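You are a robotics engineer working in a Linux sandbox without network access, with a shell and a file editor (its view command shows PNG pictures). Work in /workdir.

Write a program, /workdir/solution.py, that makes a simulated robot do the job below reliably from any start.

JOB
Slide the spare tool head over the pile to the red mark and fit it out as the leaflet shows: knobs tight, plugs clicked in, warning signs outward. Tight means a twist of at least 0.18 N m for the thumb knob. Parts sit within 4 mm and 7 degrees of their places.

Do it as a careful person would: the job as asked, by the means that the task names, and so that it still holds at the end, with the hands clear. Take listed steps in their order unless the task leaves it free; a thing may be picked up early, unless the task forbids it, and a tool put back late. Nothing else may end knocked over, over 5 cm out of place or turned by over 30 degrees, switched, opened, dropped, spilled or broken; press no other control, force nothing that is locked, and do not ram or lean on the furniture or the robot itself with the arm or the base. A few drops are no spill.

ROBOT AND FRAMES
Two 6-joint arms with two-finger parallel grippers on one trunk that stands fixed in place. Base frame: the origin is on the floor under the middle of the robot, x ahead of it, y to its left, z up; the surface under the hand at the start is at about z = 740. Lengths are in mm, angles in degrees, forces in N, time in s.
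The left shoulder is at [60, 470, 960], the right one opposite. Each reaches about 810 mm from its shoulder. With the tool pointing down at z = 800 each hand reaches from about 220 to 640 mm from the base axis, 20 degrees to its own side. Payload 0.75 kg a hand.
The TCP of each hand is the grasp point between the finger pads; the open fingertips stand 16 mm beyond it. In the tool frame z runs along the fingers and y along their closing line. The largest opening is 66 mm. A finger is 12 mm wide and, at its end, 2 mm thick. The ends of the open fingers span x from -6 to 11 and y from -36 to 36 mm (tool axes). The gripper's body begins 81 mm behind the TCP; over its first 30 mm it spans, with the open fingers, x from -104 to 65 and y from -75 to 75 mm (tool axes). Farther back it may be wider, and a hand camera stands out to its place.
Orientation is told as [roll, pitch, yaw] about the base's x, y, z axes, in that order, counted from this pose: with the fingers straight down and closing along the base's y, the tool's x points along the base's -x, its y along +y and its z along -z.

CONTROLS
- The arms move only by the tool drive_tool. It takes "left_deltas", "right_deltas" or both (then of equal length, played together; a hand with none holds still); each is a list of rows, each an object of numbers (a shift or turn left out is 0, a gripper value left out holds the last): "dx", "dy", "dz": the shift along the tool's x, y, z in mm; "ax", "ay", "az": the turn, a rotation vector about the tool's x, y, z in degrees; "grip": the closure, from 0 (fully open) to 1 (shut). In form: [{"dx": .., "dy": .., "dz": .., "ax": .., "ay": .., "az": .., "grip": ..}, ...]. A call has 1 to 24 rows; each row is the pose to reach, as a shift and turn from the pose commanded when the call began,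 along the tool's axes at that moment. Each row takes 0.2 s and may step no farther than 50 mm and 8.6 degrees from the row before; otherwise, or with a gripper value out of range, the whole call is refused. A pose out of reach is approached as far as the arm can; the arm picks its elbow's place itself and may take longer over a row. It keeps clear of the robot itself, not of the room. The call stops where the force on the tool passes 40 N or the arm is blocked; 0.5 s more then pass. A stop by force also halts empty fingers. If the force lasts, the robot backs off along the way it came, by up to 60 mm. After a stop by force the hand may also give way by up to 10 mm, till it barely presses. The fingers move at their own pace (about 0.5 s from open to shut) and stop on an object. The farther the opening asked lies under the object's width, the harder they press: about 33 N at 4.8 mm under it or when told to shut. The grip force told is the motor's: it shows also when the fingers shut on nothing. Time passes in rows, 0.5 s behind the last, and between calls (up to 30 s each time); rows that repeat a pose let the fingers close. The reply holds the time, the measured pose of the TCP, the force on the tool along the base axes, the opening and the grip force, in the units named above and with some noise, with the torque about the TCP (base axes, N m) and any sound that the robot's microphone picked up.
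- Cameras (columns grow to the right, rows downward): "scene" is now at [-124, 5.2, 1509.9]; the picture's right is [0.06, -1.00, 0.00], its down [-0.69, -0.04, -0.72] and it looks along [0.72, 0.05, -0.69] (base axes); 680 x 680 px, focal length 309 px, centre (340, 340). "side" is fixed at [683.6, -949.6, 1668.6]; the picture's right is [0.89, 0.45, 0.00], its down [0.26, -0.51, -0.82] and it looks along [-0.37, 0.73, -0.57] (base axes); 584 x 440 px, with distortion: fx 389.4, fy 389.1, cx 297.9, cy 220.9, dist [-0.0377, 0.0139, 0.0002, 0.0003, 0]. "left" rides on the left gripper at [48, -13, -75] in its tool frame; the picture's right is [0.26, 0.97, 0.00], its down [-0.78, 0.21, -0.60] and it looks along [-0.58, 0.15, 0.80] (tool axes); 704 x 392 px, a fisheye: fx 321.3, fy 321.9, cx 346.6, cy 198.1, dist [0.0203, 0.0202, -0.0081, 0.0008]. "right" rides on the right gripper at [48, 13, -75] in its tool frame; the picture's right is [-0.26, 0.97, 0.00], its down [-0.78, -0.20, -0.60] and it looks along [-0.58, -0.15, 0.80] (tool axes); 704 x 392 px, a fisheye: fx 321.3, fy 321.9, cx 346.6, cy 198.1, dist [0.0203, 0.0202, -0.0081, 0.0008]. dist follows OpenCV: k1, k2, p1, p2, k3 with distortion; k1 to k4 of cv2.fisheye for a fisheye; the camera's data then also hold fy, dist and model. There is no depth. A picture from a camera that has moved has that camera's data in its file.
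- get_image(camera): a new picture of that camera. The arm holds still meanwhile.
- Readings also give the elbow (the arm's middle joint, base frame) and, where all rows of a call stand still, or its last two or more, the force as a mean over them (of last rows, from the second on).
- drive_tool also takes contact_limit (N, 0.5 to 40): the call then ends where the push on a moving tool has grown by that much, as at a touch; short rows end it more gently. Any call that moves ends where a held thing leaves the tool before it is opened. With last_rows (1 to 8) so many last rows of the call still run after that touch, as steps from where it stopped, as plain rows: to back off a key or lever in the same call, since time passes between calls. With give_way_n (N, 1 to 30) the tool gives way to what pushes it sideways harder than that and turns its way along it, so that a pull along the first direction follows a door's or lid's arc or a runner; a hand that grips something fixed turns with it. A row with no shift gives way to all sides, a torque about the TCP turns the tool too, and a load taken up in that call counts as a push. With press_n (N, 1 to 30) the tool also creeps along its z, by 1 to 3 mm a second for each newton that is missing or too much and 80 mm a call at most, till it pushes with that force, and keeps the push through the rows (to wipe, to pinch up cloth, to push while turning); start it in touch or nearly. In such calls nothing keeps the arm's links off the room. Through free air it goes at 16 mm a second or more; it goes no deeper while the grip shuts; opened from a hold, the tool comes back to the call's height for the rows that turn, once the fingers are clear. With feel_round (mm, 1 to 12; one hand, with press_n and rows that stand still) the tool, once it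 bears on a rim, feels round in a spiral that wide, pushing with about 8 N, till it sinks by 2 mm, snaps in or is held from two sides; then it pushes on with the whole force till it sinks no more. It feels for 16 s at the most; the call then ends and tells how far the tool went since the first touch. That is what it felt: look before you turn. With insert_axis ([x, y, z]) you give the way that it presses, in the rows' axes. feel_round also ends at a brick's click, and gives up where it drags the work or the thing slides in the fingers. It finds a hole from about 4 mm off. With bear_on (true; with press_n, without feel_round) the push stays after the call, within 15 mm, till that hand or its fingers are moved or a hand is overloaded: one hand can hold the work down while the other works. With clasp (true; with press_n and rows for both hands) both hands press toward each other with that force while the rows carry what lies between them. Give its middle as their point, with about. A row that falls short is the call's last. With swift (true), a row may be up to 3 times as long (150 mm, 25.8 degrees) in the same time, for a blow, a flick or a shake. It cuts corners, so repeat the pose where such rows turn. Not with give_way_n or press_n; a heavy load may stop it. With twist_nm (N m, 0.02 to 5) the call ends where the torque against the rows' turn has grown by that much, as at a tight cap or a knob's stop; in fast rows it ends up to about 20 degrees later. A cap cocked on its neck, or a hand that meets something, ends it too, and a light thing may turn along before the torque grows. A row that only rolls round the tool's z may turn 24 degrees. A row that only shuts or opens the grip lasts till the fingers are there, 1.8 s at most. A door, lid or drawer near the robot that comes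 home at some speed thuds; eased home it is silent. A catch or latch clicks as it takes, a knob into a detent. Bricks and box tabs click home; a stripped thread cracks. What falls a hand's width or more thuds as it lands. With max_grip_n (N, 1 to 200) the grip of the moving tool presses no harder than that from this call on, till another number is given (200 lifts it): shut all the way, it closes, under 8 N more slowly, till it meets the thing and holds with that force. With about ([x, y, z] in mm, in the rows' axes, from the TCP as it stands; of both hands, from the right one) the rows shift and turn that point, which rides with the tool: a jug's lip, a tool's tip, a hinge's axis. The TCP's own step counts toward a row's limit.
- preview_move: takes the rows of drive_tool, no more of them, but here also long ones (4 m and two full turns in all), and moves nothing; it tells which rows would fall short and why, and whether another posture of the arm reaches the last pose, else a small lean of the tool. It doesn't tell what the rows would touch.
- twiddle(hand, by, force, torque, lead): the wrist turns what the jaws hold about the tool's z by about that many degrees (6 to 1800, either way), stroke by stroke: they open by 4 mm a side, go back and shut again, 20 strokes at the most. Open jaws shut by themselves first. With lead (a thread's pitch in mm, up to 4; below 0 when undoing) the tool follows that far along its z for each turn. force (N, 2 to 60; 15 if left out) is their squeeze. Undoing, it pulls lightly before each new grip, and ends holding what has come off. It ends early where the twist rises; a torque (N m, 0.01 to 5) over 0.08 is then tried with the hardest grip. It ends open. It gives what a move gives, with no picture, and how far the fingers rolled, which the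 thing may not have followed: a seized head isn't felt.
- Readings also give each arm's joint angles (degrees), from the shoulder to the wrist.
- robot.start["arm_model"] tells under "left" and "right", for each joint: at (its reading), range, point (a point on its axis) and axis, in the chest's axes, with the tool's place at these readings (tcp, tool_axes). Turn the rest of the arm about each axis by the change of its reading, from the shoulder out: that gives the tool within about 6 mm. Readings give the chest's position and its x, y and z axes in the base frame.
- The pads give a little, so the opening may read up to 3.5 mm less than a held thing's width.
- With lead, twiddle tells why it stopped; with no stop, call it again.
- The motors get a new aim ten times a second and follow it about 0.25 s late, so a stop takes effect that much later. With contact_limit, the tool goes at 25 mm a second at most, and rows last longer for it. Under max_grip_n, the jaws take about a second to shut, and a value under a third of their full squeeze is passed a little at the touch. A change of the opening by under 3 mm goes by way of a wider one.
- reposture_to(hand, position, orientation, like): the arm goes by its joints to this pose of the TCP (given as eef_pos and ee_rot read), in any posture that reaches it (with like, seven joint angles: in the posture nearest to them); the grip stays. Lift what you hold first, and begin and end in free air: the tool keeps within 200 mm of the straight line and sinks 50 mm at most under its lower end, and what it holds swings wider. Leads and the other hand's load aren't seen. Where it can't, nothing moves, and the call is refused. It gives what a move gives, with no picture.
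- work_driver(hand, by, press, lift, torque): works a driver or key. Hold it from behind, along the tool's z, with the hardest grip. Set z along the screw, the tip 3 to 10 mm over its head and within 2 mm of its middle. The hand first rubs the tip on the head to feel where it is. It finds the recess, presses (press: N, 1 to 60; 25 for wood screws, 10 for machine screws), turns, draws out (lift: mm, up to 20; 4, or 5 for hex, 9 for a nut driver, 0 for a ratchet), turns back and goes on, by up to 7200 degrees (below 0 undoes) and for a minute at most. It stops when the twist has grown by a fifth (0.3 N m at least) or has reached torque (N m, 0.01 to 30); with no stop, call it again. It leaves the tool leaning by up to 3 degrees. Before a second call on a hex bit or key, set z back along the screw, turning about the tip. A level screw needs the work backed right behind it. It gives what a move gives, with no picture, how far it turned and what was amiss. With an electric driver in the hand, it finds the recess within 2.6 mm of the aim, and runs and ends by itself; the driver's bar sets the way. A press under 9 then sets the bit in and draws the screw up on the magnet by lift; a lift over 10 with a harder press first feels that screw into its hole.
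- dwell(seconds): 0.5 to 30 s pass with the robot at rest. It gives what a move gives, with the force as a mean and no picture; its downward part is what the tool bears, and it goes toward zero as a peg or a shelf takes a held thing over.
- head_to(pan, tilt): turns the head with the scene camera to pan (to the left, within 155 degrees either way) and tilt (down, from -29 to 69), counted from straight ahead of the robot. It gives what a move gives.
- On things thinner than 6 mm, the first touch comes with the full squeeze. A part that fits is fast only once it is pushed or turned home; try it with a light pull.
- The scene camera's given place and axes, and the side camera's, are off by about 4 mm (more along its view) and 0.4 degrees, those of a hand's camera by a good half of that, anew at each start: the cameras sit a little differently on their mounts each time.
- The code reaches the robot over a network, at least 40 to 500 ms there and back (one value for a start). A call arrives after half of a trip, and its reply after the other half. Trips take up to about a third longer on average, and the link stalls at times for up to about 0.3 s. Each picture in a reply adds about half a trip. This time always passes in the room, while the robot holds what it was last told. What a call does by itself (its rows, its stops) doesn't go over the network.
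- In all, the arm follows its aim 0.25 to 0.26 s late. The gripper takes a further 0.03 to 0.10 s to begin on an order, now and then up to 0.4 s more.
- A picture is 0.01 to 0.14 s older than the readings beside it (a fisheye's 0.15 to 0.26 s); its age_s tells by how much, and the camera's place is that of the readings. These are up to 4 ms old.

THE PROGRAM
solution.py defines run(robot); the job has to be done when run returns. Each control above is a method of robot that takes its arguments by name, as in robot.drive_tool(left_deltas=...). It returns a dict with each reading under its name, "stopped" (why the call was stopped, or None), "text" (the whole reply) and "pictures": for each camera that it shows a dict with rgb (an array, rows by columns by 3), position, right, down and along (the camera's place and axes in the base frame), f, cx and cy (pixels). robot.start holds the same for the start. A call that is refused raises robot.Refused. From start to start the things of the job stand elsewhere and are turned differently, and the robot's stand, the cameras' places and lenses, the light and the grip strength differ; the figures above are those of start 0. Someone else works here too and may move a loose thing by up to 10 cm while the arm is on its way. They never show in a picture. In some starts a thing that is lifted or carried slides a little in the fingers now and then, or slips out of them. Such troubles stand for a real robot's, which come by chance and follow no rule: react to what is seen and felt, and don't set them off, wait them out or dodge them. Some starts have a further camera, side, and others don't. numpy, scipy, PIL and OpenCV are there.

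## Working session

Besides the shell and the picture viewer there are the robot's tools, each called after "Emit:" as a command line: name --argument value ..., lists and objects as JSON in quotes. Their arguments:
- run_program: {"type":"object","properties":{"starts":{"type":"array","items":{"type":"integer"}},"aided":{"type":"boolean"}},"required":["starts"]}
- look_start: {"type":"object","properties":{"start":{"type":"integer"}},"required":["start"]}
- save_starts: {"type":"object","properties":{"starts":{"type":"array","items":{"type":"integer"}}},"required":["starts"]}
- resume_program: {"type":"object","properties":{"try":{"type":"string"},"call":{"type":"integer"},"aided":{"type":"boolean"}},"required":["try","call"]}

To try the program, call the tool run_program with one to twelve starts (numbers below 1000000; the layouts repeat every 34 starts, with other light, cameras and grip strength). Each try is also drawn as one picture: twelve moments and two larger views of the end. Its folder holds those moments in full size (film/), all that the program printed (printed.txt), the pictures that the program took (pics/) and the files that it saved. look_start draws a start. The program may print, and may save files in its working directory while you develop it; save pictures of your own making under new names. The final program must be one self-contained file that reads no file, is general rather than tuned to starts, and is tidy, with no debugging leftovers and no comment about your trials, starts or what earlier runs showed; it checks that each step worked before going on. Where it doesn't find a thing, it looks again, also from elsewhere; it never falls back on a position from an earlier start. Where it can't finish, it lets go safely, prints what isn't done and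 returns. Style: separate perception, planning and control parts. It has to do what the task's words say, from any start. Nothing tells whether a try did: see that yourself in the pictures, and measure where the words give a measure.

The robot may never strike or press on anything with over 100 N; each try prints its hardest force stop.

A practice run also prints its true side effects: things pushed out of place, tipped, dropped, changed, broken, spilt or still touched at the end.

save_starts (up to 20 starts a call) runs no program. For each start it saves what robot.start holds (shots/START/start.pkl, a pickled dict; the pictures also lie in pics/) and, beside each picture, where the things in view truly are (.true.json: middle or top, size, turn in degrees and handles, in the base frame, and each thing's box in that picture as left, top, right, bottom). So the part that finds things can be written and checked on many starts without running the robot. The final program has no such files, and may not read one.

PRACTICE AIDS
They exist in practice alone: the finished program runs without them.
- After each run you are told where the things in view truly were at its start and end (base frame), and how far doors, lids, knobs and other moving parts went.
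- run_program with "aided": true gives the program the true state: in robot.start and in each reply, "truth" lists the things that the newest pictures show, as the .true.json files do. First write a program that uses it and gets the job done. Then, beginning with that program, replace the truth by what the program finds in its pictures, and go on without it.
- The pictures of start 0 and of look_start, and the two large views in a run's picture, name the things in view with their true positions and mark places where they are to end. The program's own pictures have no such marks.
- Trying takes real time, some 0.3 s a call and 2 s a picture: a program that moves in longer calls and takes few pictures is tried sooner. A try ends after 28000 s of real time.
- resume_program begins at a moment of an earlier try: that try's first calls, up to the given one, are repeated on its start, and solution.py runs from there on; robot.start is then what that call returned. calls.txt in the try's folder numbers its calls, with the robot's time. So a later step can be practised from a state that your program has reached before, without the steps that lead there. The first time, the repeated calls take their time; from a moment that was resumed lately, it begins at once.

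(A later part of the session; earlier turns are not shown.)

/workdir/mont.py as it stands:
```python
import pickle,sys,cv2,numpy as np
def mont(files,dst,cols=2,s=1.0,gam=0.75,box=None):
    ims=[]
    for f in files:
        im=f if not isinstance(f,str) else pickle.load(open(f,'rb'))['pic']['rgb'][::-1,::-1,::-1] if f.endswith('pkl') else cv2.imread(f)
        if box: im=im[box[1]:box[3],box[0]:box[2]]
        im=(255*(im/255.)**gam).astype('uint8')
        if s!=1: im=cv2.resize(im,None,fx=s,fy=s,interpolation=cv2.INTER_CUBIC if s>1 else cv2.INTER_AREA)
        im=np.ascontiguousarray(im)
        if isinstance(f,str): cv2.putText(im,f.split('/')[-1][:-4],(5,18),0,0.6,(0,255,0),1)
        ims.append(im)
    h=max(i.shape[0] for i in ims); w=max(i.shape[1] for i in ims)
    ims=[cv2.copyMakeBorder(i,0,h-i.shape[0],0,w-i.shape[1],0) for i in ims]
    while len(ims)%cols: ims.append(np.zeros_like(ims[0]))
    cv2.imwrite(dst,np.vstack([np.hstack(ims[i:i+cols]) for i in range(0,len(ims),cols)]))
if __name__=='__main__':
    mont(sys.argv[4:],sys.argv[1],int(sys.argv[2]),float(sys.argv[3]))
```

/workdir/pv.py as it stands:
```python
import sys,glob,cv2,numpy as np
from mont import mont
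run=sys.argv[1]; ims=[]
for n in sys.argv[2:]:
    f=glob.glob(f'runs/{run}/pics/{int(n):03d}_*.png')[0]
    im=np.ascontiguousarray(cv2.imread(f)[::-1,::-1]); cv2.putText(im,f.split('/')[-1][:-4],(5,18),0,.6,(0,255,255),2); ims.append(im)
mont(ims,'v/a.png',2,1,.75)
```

View /workdir/v/b.png

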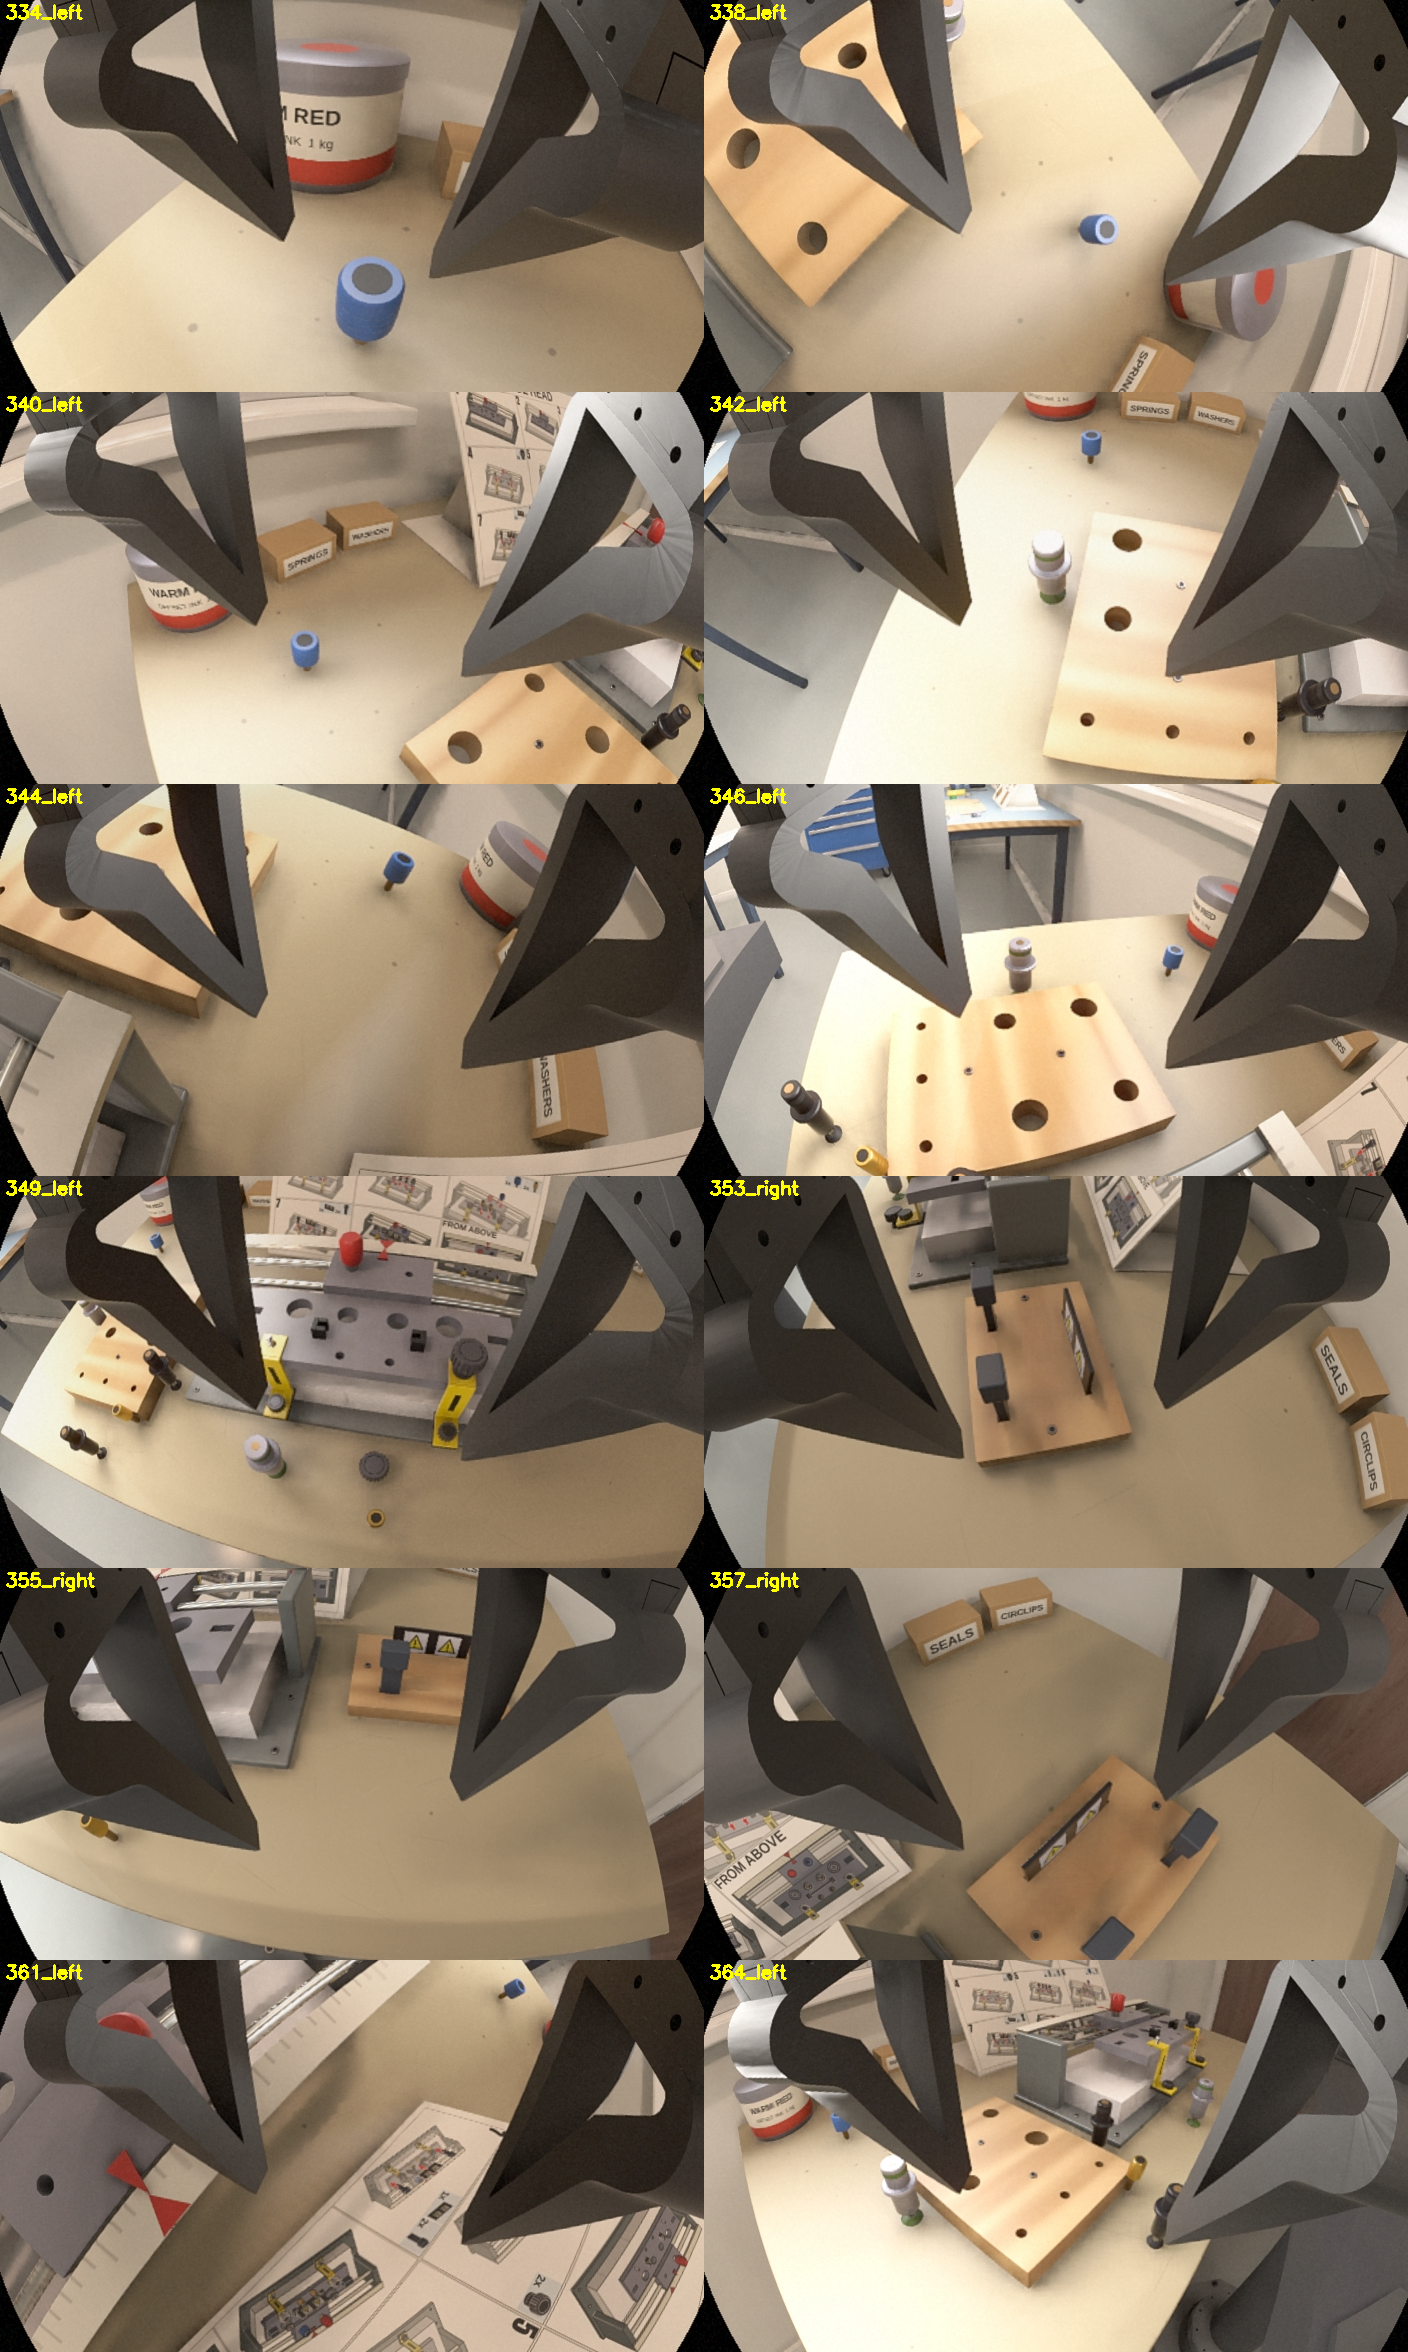

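```bash
cd /workdir; python pv.py 057_start685 378 380 384 387 401 405 407 409 411 415 417 421; cp v/a.png v/b.png; cat src/24_parts.py
```

```text
class Kind:
    """A sort of part. Its frame has the origin at its foot and z along its upright axis."""

    def __init__(self, name, body, seats, entry, grasps, folds, tint=None, bulk=(0, 0, 0), sides=((1, 0, 0),),
                 short=0.0, relay=3.0, tip=0.0, over=11.0, lead_in=0.0, slant=0.0, clicks=False, slots=(), frail=(),
                 held_body=None, span=0.0, bite=0.0):
        self.name, self.body, self.skin = name, body, body.skin(5.0)
        self.held_body = held_body or body      # with the edges that tell most as it is seen between the fingers
        self.tint, self.bulk = tint, vec(*bulk)         # its colour, and the point where most of that is
        self.rests = [np.eye(4)] + [self._lying(vec(*side)) for side in sides]
        self.seats = [pose(seat) for seat in seats]     # its places on the head
        self.entry = entry          # height over its place at which it is just clear
        self.high = entry + over    # the height at which it is brought
        self.tip = tip * UP         # the point that meets the hole or the stud
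        self.toes = self.tip + vec((0, -span, 0), (0, span, 0))     # the ends of the edge that has to go in
        self.lead_in = vec(-lead_in, 0, 0)      # where it comes down before its place, and is looked at
        self.slant = nudged(np.eye(4), vec(0, 0, 0, 0, slant, 0), self.tip)     # as it is held on its way in
        self.short = short          # height over its place at which it may be let go
        self.bite = bite            # height over its place at which it stands till it is pressed or turned home
        self.clicks = clicks
        self.slots = [pose(slot) for slot in slots]     # where the rack holds it
        self.relay = relay          # the cost of standing it on the table on its way
        self.topples = relay == np.inf      # it is passed from hand to hand instead, or laid flat
        self.grasps, self.sites, self.widths, self.costs = map(np.array, zip(*grasps, *frail))
        self.costs += 4 * np.array([self._fouling(*grasp) for grasp in zip(self.grasps, self.widths)]).clip(0, 2)
        self.frail = np.arange(len(self.grasps)) >= len(grasps)     # grasps that seldom hold a part that lies
        self.symmetries = np.array([pose(rotation=rot_z(360 * i / folds)) for i in range(folds)])
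        self.round = folds > 2
        self.height = body.corners[:, 2].max()
        self.middle = body.middle

    def _fouling(self, grasp, width):
        """By how much a wider piece of the part keeps the fingers from shutting on a grasp's site."""
        x, y, z = apply(inverse(grasp), self.body.skin(2.0)).T
        back = FINGERTIP - z
        between = (back > 0) & (back < 45) & (x < 7.7 + 0.2 * back) & (x > -2 - 0.37 * back)
        return np.max(np.abs(y) - width / 2 - 0.06 * back - 0.5, where=between, initial=0.0)

    def _lying(self, side):
        """Its pose on a table when it has fallen toward one side."""
        planes = ConvexHull(self.body.skin(2.0)).equations
        facing = planes[planes[:, :3] @ side > 0.1]
        reach = -(facing[:, :3] @ self.skin.mean(0) + facing[:, 3]) / (facing[:, :3] @ side)
        *normal, offset = facing[reach.argmin()]
        return pose(-offset * UP, aligning(vec(*normal), -UP))


def pinches(site, width, azimuth=0, leans=range(-60, 141, 10), best=20, back=0.0, cost=0.0):
    """Grasps of a site on a part, as (tool pose, site, width, cost). back draws the hand back along its fingers."""
    grasps = []
    for lean in leans:
        axes = leaning(azimuth, lean)
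        price = cost + back / 4 + abs(lean - best) / 40 + (abs(best) < 45) * (max(0, lean - 45) / 15 + (lean < 0))
        grasps.append((pose(site - axes @ (PINCH + back * UP), axes), site, width, price))
    return grasps


def top_pinches(height, top, width, cost=0.0, **options):
    """Grasps of a part's top end: a deep one, and for want of room some with the fingertips alone."""
    return [grasp for z, back, more in ((height, 0, 0), (height, 5, 0), (top - 4, 3.5, 1), (top - 3, 5.5, 2))
            for grasp in pinches(z * UP, width, back=back, cost=cost + more, **options)]


def end_pinches(length):
    """Grasps from end to end of a part that lies, good only for laying it down elsewhere."""
    site = length / 2 * UP
    return [(pose(site - axes @ (PINCH + (aside, 0, back)), axes), site, length, 8 + (back + abs(aside)) / 4)
            for axes in (turn((90, 0, 0)), turn((-90, 0, 0))) for back in (0, 4) for aside in (0, -2.5, 2.5)]


# Colours against the table's, as log ratios (lightness, red, yellow): the mean and the spread.
BLACK, DARK = vec((-1.1, 0, -0.13), (0.3, 0.12, 0.2)), vec((-0.7, -0.07, -0.27), (0.3, 0.12, 0.15))
BRASS, YELLOW = vec((-0.55, 0.17, 0.52), (0.25, 0.09, 0.2)), vec((-0.1, 0.04, 0.9), (0.3, 0.1, 0.35))
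BLUE, PALE = vec((-0.45, -0.32, -0.72), (0.35, 0.17, 0.27)), vec((-0.2, -0.05, -0.22), (0.3, 0.08, 0.1))


def pair(x, y, z):
    return [(x, -y, z), (x, y, z)]


def make_sucker(name, cup, shank, flange, grip, colours, tint, place):
    shell, band, rubber = colours
    body = Body(2.0).lathe([
        (cup, 0, rubber), (cup, 0.9, rubber), (4, 5.7, "brass"), (4, 12.5, shell),
        (shank - 4.25, 12.5, shell), (shank, 17.6, shell), (shank, 46.8, shell), (flange, 46.8, shell),
        (flange, 49.9, shell), (flange - 0.75, 50.6, shell), (grip, 50.6, shell), (grip, 63.9, band),
        (grip, 69, shell), (grip, 71.6, shell), (grip - 1, 72.9, shell), (4.1, 73.4, "brass")])
    return Kind(name, body, pair(*place, PLATE_TOP - 46.8), 46.8, top_pinches(63, 72.5, 2 * grip), 36,
                tint, (0, 0, 44))


def make_plug(name, stem, radius, spot, colour, tint, places):
    top = stem + 22.4
    body = Body(1.5).lathe([
        (2.6, 0, "bronze"), (3.9, 2.3, "bronze"), (3.9, stem, colour), (radius, stem, colour),
        (radius, top - 1.75, colour), (radius - 1.1, top, colour), (spot, top + 0.35, "dark")])
    grasps = top_pinches(stem + 14, top - 1, 2 * radius) + end_pinches(top)
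    return Kind(name, body, [vec(*place) - stem * UP for place in places], stem, grasps, 36,
                tint, (0, 0, stem + 10), relay=8, clicks=True, bite=4.6)


KNOB_GRIP, KNOB_PITCH, THREAD = vec(0, 0, 22), 1.0, 6.4     # THREAD: its way from first bite to seat


def make_knob():
    body = Body(1.5).lathe([(10, 0, "dark"), (10, 4.2, "dark"), (7.5, 4.2, "dark"), (7.5, 15.2, "dark"),
                            (15, 15.2, "dark"), (15, 25.7, "dark"), (13, 28.3, "lid")])
    grasps = top_pinches(KNOB_GRIP[2], 26.5, 30, best=10) + end_pinches(28.3)
    grasps += pinches(18 * UP, 30, leans=range(120, 181, 10), back=4)
    return Kind("thumb knob", body, pair(-58.1, 86, PLATE_TOP + 3.2), STUD_TOP - PLATE_TOP - 3.2, grasps, 36,
                DARK, (0, 0, 19), [(1, 0, 0), (0, 0, 1)], short=THREAD, bite=THREAD)


def make_separator():
    body = Body(2.5)
    for xs, zs in (((-16.2, 10.9), (65.1, 68.6)), ((-16.2, -13.1), (7.1, 65.1)), ((-44.7, -13.1), (5, 7.1))):
        body.box(xs, (-11.85, 11.85), zs, edges=False)
    body.strip([(10.9, 65.1), (10.9, 68.6), (-16.2, 68.6), (-16.2, 7.1), (-44.7, 7.1), (-44.7, 5),
                (-13.1, 5), (-13.1, 65.1)], 11.85).circle(0, 0, 68.6, 3.9)
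    body.box((-44.3, -9.6), (-13, 13), (0, 5)).lathe([(9.4, 8.6, "dark"), (9.4, 15.8, "dark")], -34, 0)
    body.lines([(-16.3, y, z) for y, z in ((3.1, 22.2), (3.1, 54.8), (-3.1, 54.8), (-3.1, 22.2))], True)
    grasps = pinches(vec(-15, 0, 68), 24, best=25) + pinches(vec(-12, 0, 70), 24, 180, best=0, cost=1)
    for x, azimuth in itertools.product((-14, -4, 5), (0, 180)):
        grasps += pinches(vec(x, 0, 66.5), 24, azimuth, back=4.5, cost=1.5 + (x + 14) / 20)
    for z, azimuth, sense in itertools.product((28, 38), (90, -90), (1, -1)):       # by its web, from the side
        grasps += pinches(vec(-14.65, 0, z), 3.1, azimuth, sense * np.arange(50, 101, 10), 90 * sense, 3)
    by_ends = [grasp for (y, back), azimuth in itertools.product(((0, 0), (0, 4.5), (-7, 4.5), (7, 4.5)), (90, -90))
               for grasp in pinches(vec(-2.6, y, 67), 27, azimuth, range(-60, 71, 10), 20, back, 1.5 + abs(y) / 7)]
    return Kind("sheet separator", body, pair(-58.1, 86, PLATE_TOP - 65.3), STUD_TOP - PLATE_TOP,
                grasps, 1, YELLOW, (-10, 0, 60), [(1, 0, 0), (-1, 0, 0), (0, 1, 0), (0, -1, 0)],
                short=9.5, tip=65.3, over=19, lead_in=14, slant=2.5, frail=by_ends)


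def make_guide():
    body = Body(2.5).box((-8.6, 8.6), (-12.6, 12.6), (52.1, 73.1))
    body.box((-3.75, 3.75), (-9.6, 9.6), (0, 52.1))
    grasps = [grasp for azimuth, width, cost in ((0, 25.5, 3.5), (180, 25.5, 3.5), (90, 17.5, 0), (-90, 17.5, 0))
              for grasp in top_pinches(66, 72, width, cost, azimuth=azimuth)]
    return Kind("rear guide", body, pair(-16, 123, PLATE_TOP - 52.1), 52.1, grasps, 2,
                DARK, (0, 0, 61), [(1, 0, 0), (0, 1, 0)], short=4, relay=8, lead_in=24,
                slots=[(5, -310, 0), (5, -400, 0)])


# Points on the guard's front: on its two warning signs, and on the bare plate about them.
SIGNS = vec(*[(-2.1, side * y, z) for side in (1, -1) for y in range(9, 30, 5) for z in (18, 23, 29, 35, 40)])
MARGIN = vec(*[(-2.1, y, z) for y in (-38.5, 0, 38.5) for z in (18, 23, 29, 35, 40)],
             *[(-2.1, y, z) for y in range(-30, 31, 10) for z in (5, 11)])


def make_guard():
    body = Body(3.0).box((-2, 2), (-44.8, 44.8), (0, 47.7))
    for side in (1, -1):
        body.lines([(-2.1, side * y, z) for y, z in ((6, 15.8), (32, 15.8), (32, 43.7), (6, 43.7))], True)
    held_body = copy.deepcopy(body)
    held_body.step = 0.14
    for y, z in itertools.product((-44.8, 44.8), (0, 47.7)):
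        held_body.lines([(-1.4, y, z), (1.4, y, z)])
    grasps = [grasp for azimuth in (90, -90) for y in (0, -20, 20, -35, 35) for grasp in
              pinches(vec(0, y, 43), 4, azimuth, range(-60, 71, 10), cost=abs(y) / 8)]
    for end, (z, *leans) in itertools.product((1, -1), ((10, -45, -55), (25, -35, -45), (38, -35))):
        grasps += pinches(vec(0, 42 * end, z), 4, 90 * end, leans, cost=4)      # by its ends, for sweeping
    for face, azimuth, y, lean in itertools.product((90, -90), (90, -90), (0, -15, 15, -28, 28), (0, 12, 24)):
        site, axes = vec(0, y, 23.85), rot_y(face) @ leaning(azimuth, lean)      # by its edges, when it lies flat
        grasps.append((pose(site - axes @ (PINCH[0], 0, FINGERTIP - 1.2 + lean / 11), axes), site, 47.7,
                       1 + abs(y) / 20 + lean / 8))
    return Kind("sucker guard", body, [(-36, 0, PLATE_TOP)], 13.9, grasps, 1, DARK, (0, 0, 30),
                relay=np.inf, slots=[(75, -355, 0)], held_body=held_body, span=44.8)


SEPARATOR, KNOB, GUIDE, GUARD = make_separator(), make_knob(), make_guide(), make_guard()
GUARD_FLIPS = np.array([nudged(np.eye(4), 180 * twist, GUARD.middle) for twist in np.eye(7, 6, -1)[[0, 6, 4, 5]]])
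FORWARDER = make_sucker("forwarding sucker", 12, 12.5, 17, 11.7, ("pale", "green", "green"), PALE, (-8, 74))
LIFTER = make_sucker("lifting sucker", 9, 9.45, 14, 8.65, ("dark", "dark", "dark"), BLACK, (-10, 24))
VALVE = make_plug("vacuum valve", 19.4, 12.1, 7.4, "blue", BLUE, [(46, -30, CARRIAGE_TOP)])
NOZZLE = make_plug("blower nozzle", 23.7, 8.05, 4.9, "brass", BRASS, pair(-58, 22, PLATE_TOP))

# Things that the hand works on and does not carry: the head's handle, and the front of a fitted separator.
GRIP = Kind("red handle", Body(3).lathe([(12, -15, "red"), (12, 12, "red")]), [], 0,
            pinches(0 * UP, 24, leans=range(-20, 71, 10)), 36)
WEB = Kind("web", SEPARATOR.body, [], 0, pinches(vec(-32, 0, 63), 0, leans=range(20, 61, 10), best=30), 1)
WEB_FLUSH = -15.0           # the x of a separator's front when its web lies against the head's plate

# The leaflet's steps after the slide, in its order.
STEPS = [[SEPARATOR], [KNOB], [LIFTER, FORWARDER], [VALVE, NOZZLE], [GUARD, GUIDE]]
KINDS = sum(STEPS, [])
```

View /workdir/v/b.png

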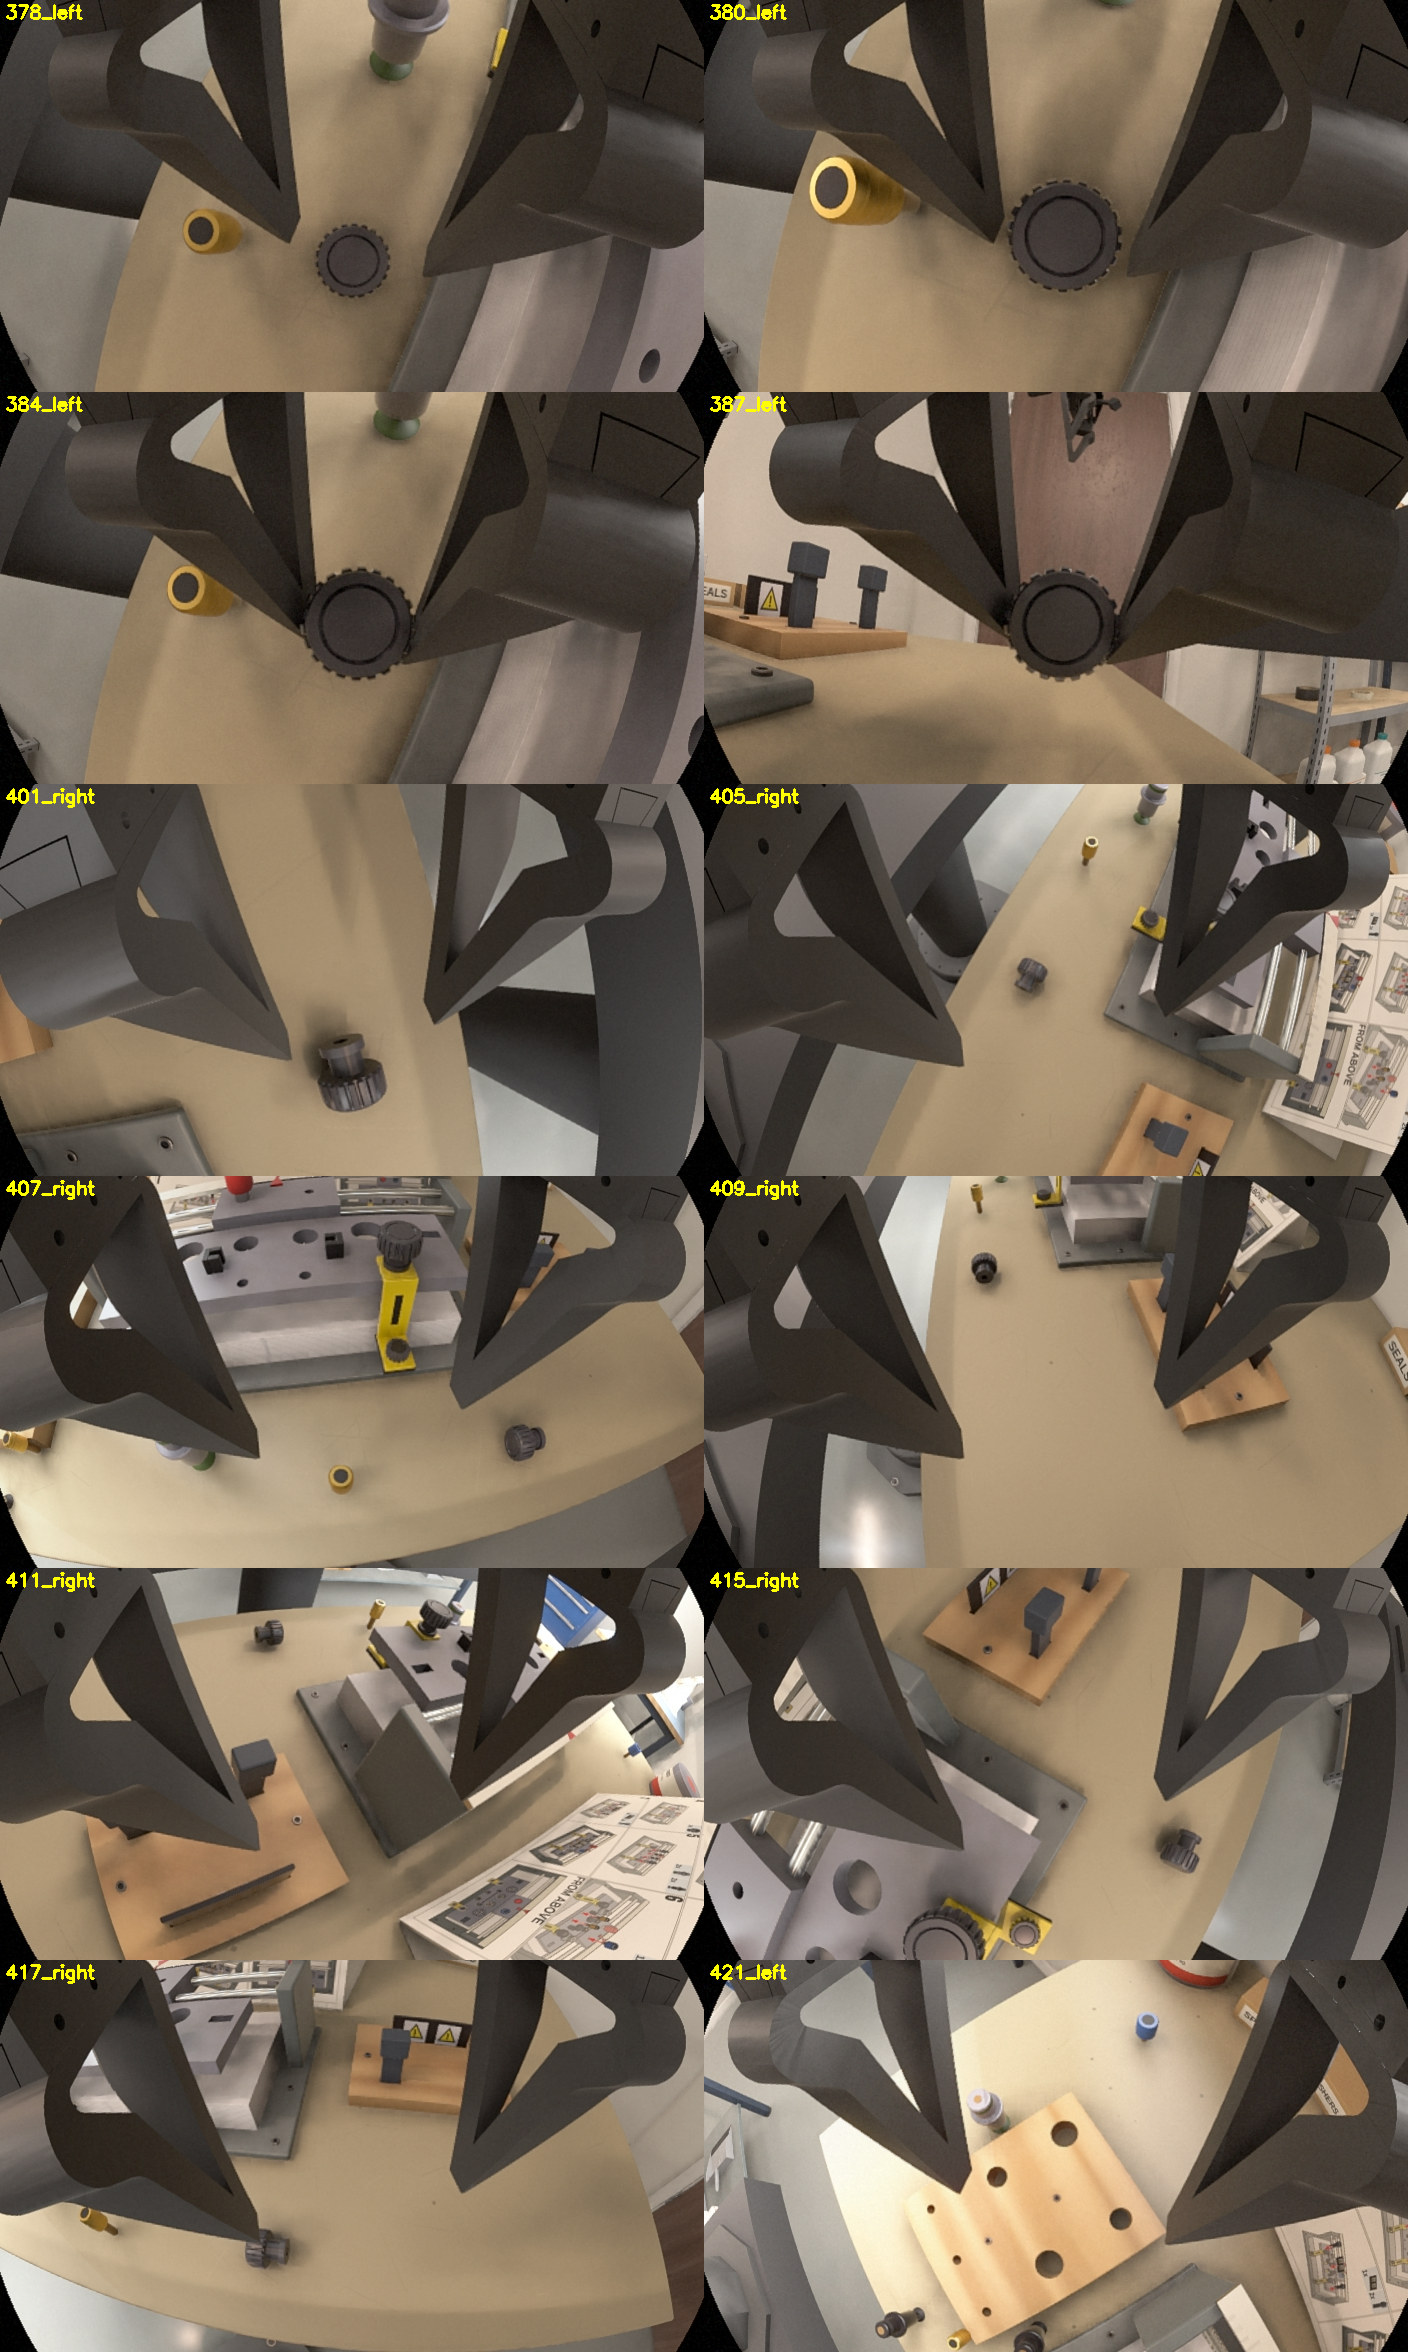

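```bash
cd /workdir; python pv.py 057_start686 325 327 330 334 344 350 354 356 361 363 368 370 372 384 418 420 427 429; cp v/a.png v/b.png; cat rp.py | head -60; cat runs/057_start686/pics/418_right.json
```

```text
# replay the pictures of a clean run: re-derive camera poses
from dev import *
def replay(run,start,upto=9999,keep=0):
    f=f'v/{run}.pkl'
    if os.path.exists(f): D=pickle.load(open(f,'rb'))
    else: D=None
    S=pickle.load(open(f'shots/{start}/start.pkl','rb'))
    class R: pass
    R.start=S
    from truth import things
    h=[t for t in things(start) if t['name']=='spare tool head'][0]['centre']; org=vec(h[0]+1,h[1]-1,740)
    B=Bench(pose(-org)); H={s:Hand(R,s,B) for s in SIDES}
    for s in SIDES: H[s].calibration.start_from(B.base)
    V={}; poses={}
    for p in sorted(glob.glob(f'runs/{run}/pics/*.png')):
        n,side=os.path.basename(p)[:-4].split('_'); n=int(n)
        if n==0 or n>upto or side not in SIDES: continue
        if D is not None and n<keep: continue
        if D is None and 95<n<keep and n%3: continue
        d=json.load(open(p[:-3]+'json')); d['rgb']=cv2.imread(p)[...,::-1]; hand=H[side]
        if D is not None:
            if n in D[0]: v=View(d,66.); v.pose=D[0][n]; v.mount=hand.calibration.read_mount; v.name=f'{n}_{side}'; V[n]=v
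            continue
        class RR:
            @staticmethod
            def get_image(camera): return {'pictures':{side:d}}
        hand.robot=RR
        if n>85 and B.head[1,3]>-20: B.head=pose((0,-40,0))
        v=hand.look(); v.name=f'{n}_{side}'; v.thrift(); poses[n]=v.pose
        if n>=keep: V[n]=v
    if D is None: pickle.dump((poses,B.head),open(f,'wb'))
    else: B.head=D[1]
    return B,H,V
if __name__=='__main__':
    B,H,V=replay(sys.argv[1],int(sys.argv[2]),keep=int(sys.argv[3]))
    print(B.head[1,3],[(n,v.fit and round(v.fit.support,2)) for n,v in V.items()])
{"position": [184.4, -291.8, 850.2], "right": [0.2642, 0.9612, -0.0791], "down": [0.3992, -0.0343, 0.9162], "along": [0.878, -0.2737, -0.3927], "f": 321.3, "cx": 346.6, "cy": 198.1, "fy": 321.9, "dist": [0.0203, 0.0202, -0.0081, 0.0008], "model": "fisheye", "age_s": 0.18}
```

View /workdir/v/b.png

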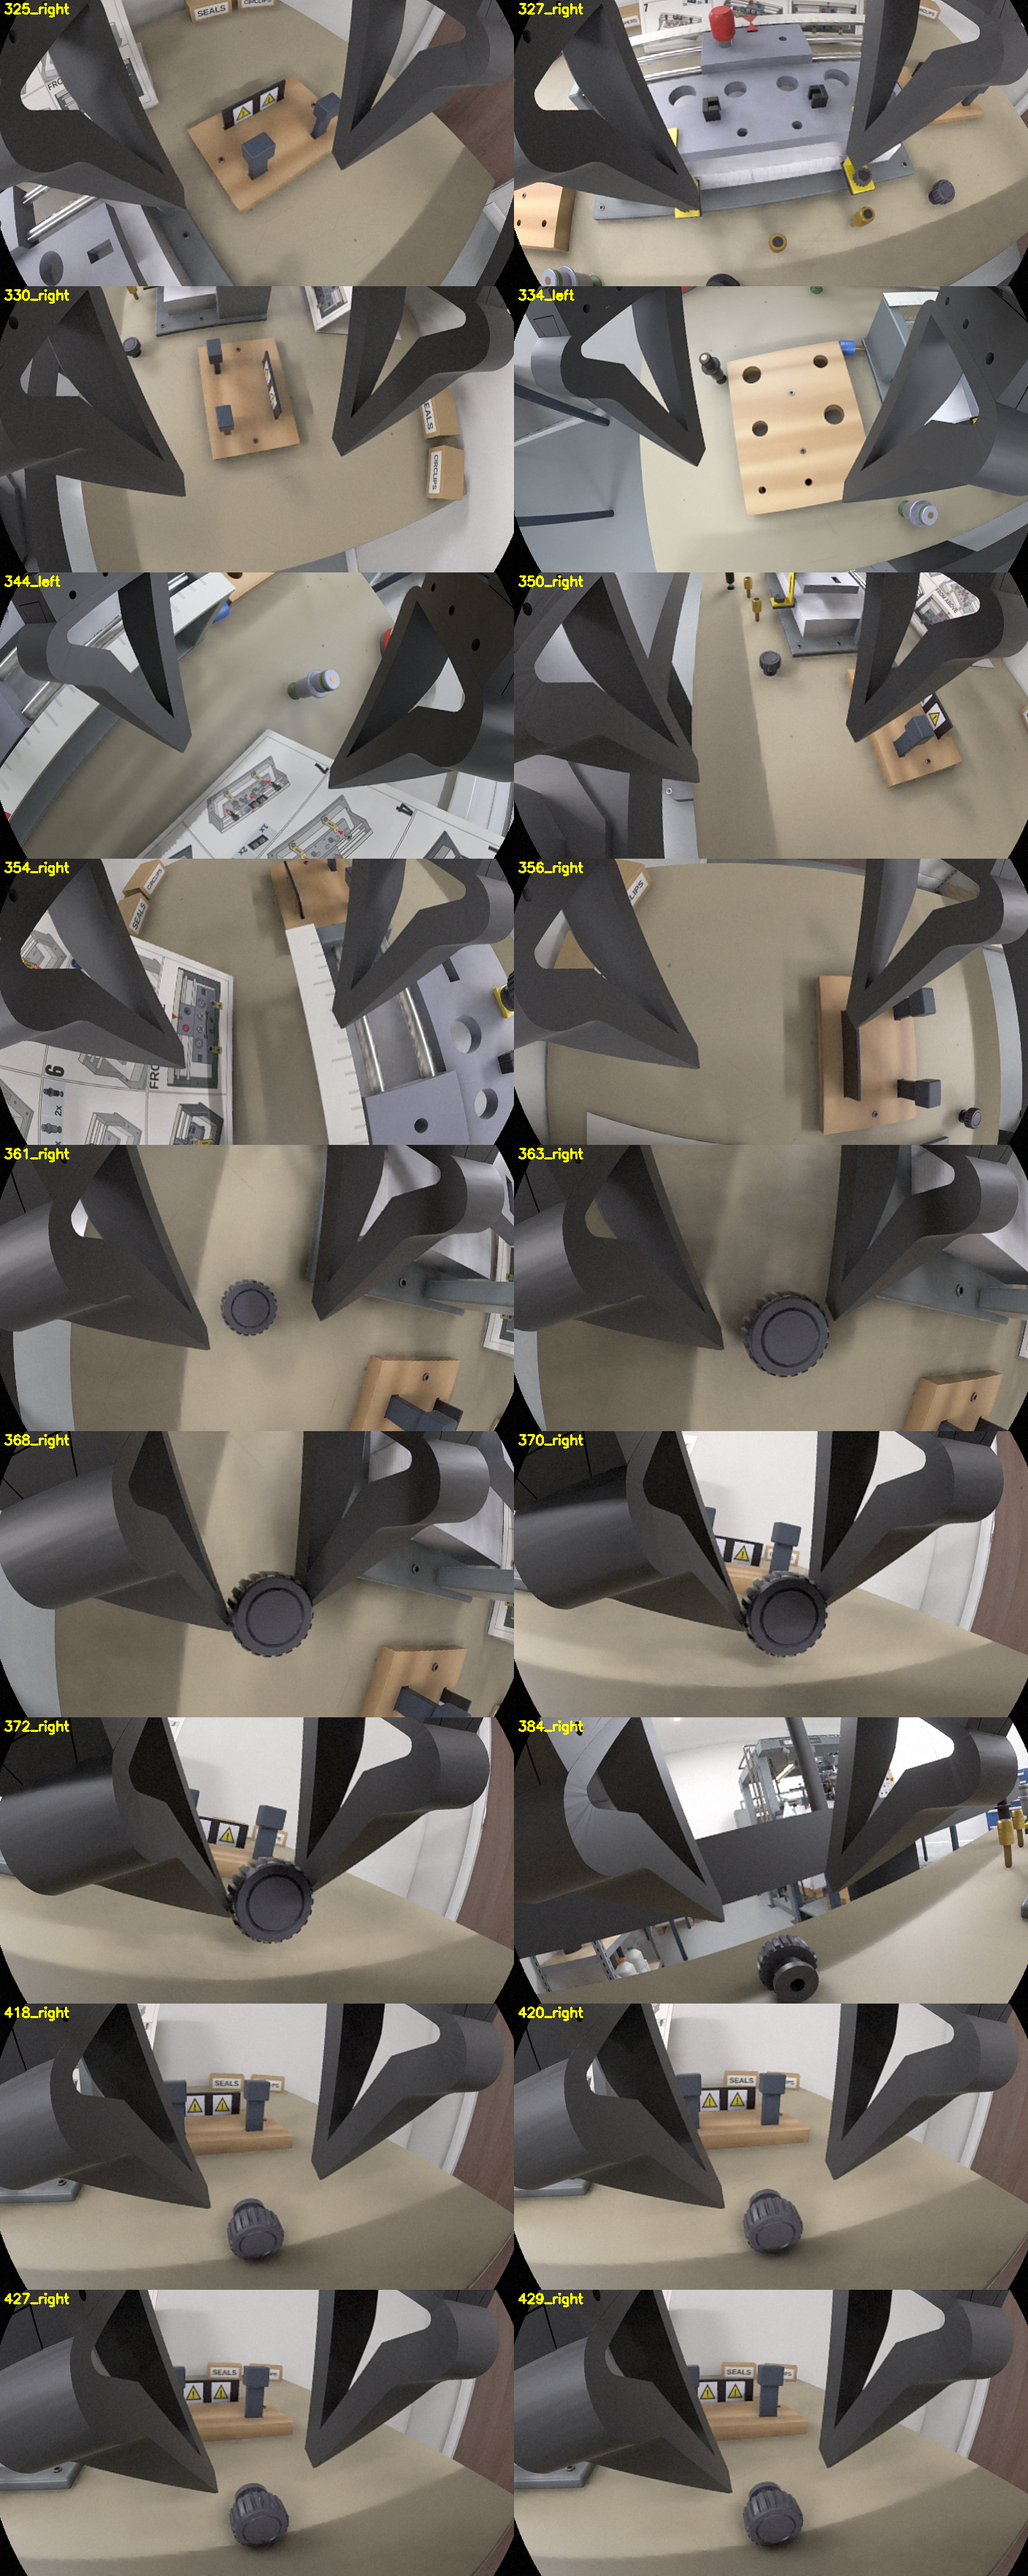

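Emit:
save_starts --starts '[685,686]'

```text
shots/685: start.pkl, pics/000_scene.true.json, pics/000_right.true.json, pics/000_left.true.json, pics/000_side.true.json
shots/686: start.pkl, pics/000_scene.true.json, pics/000_right.true.json, pics/000_left.true.json, pics/000_side.true.json
```

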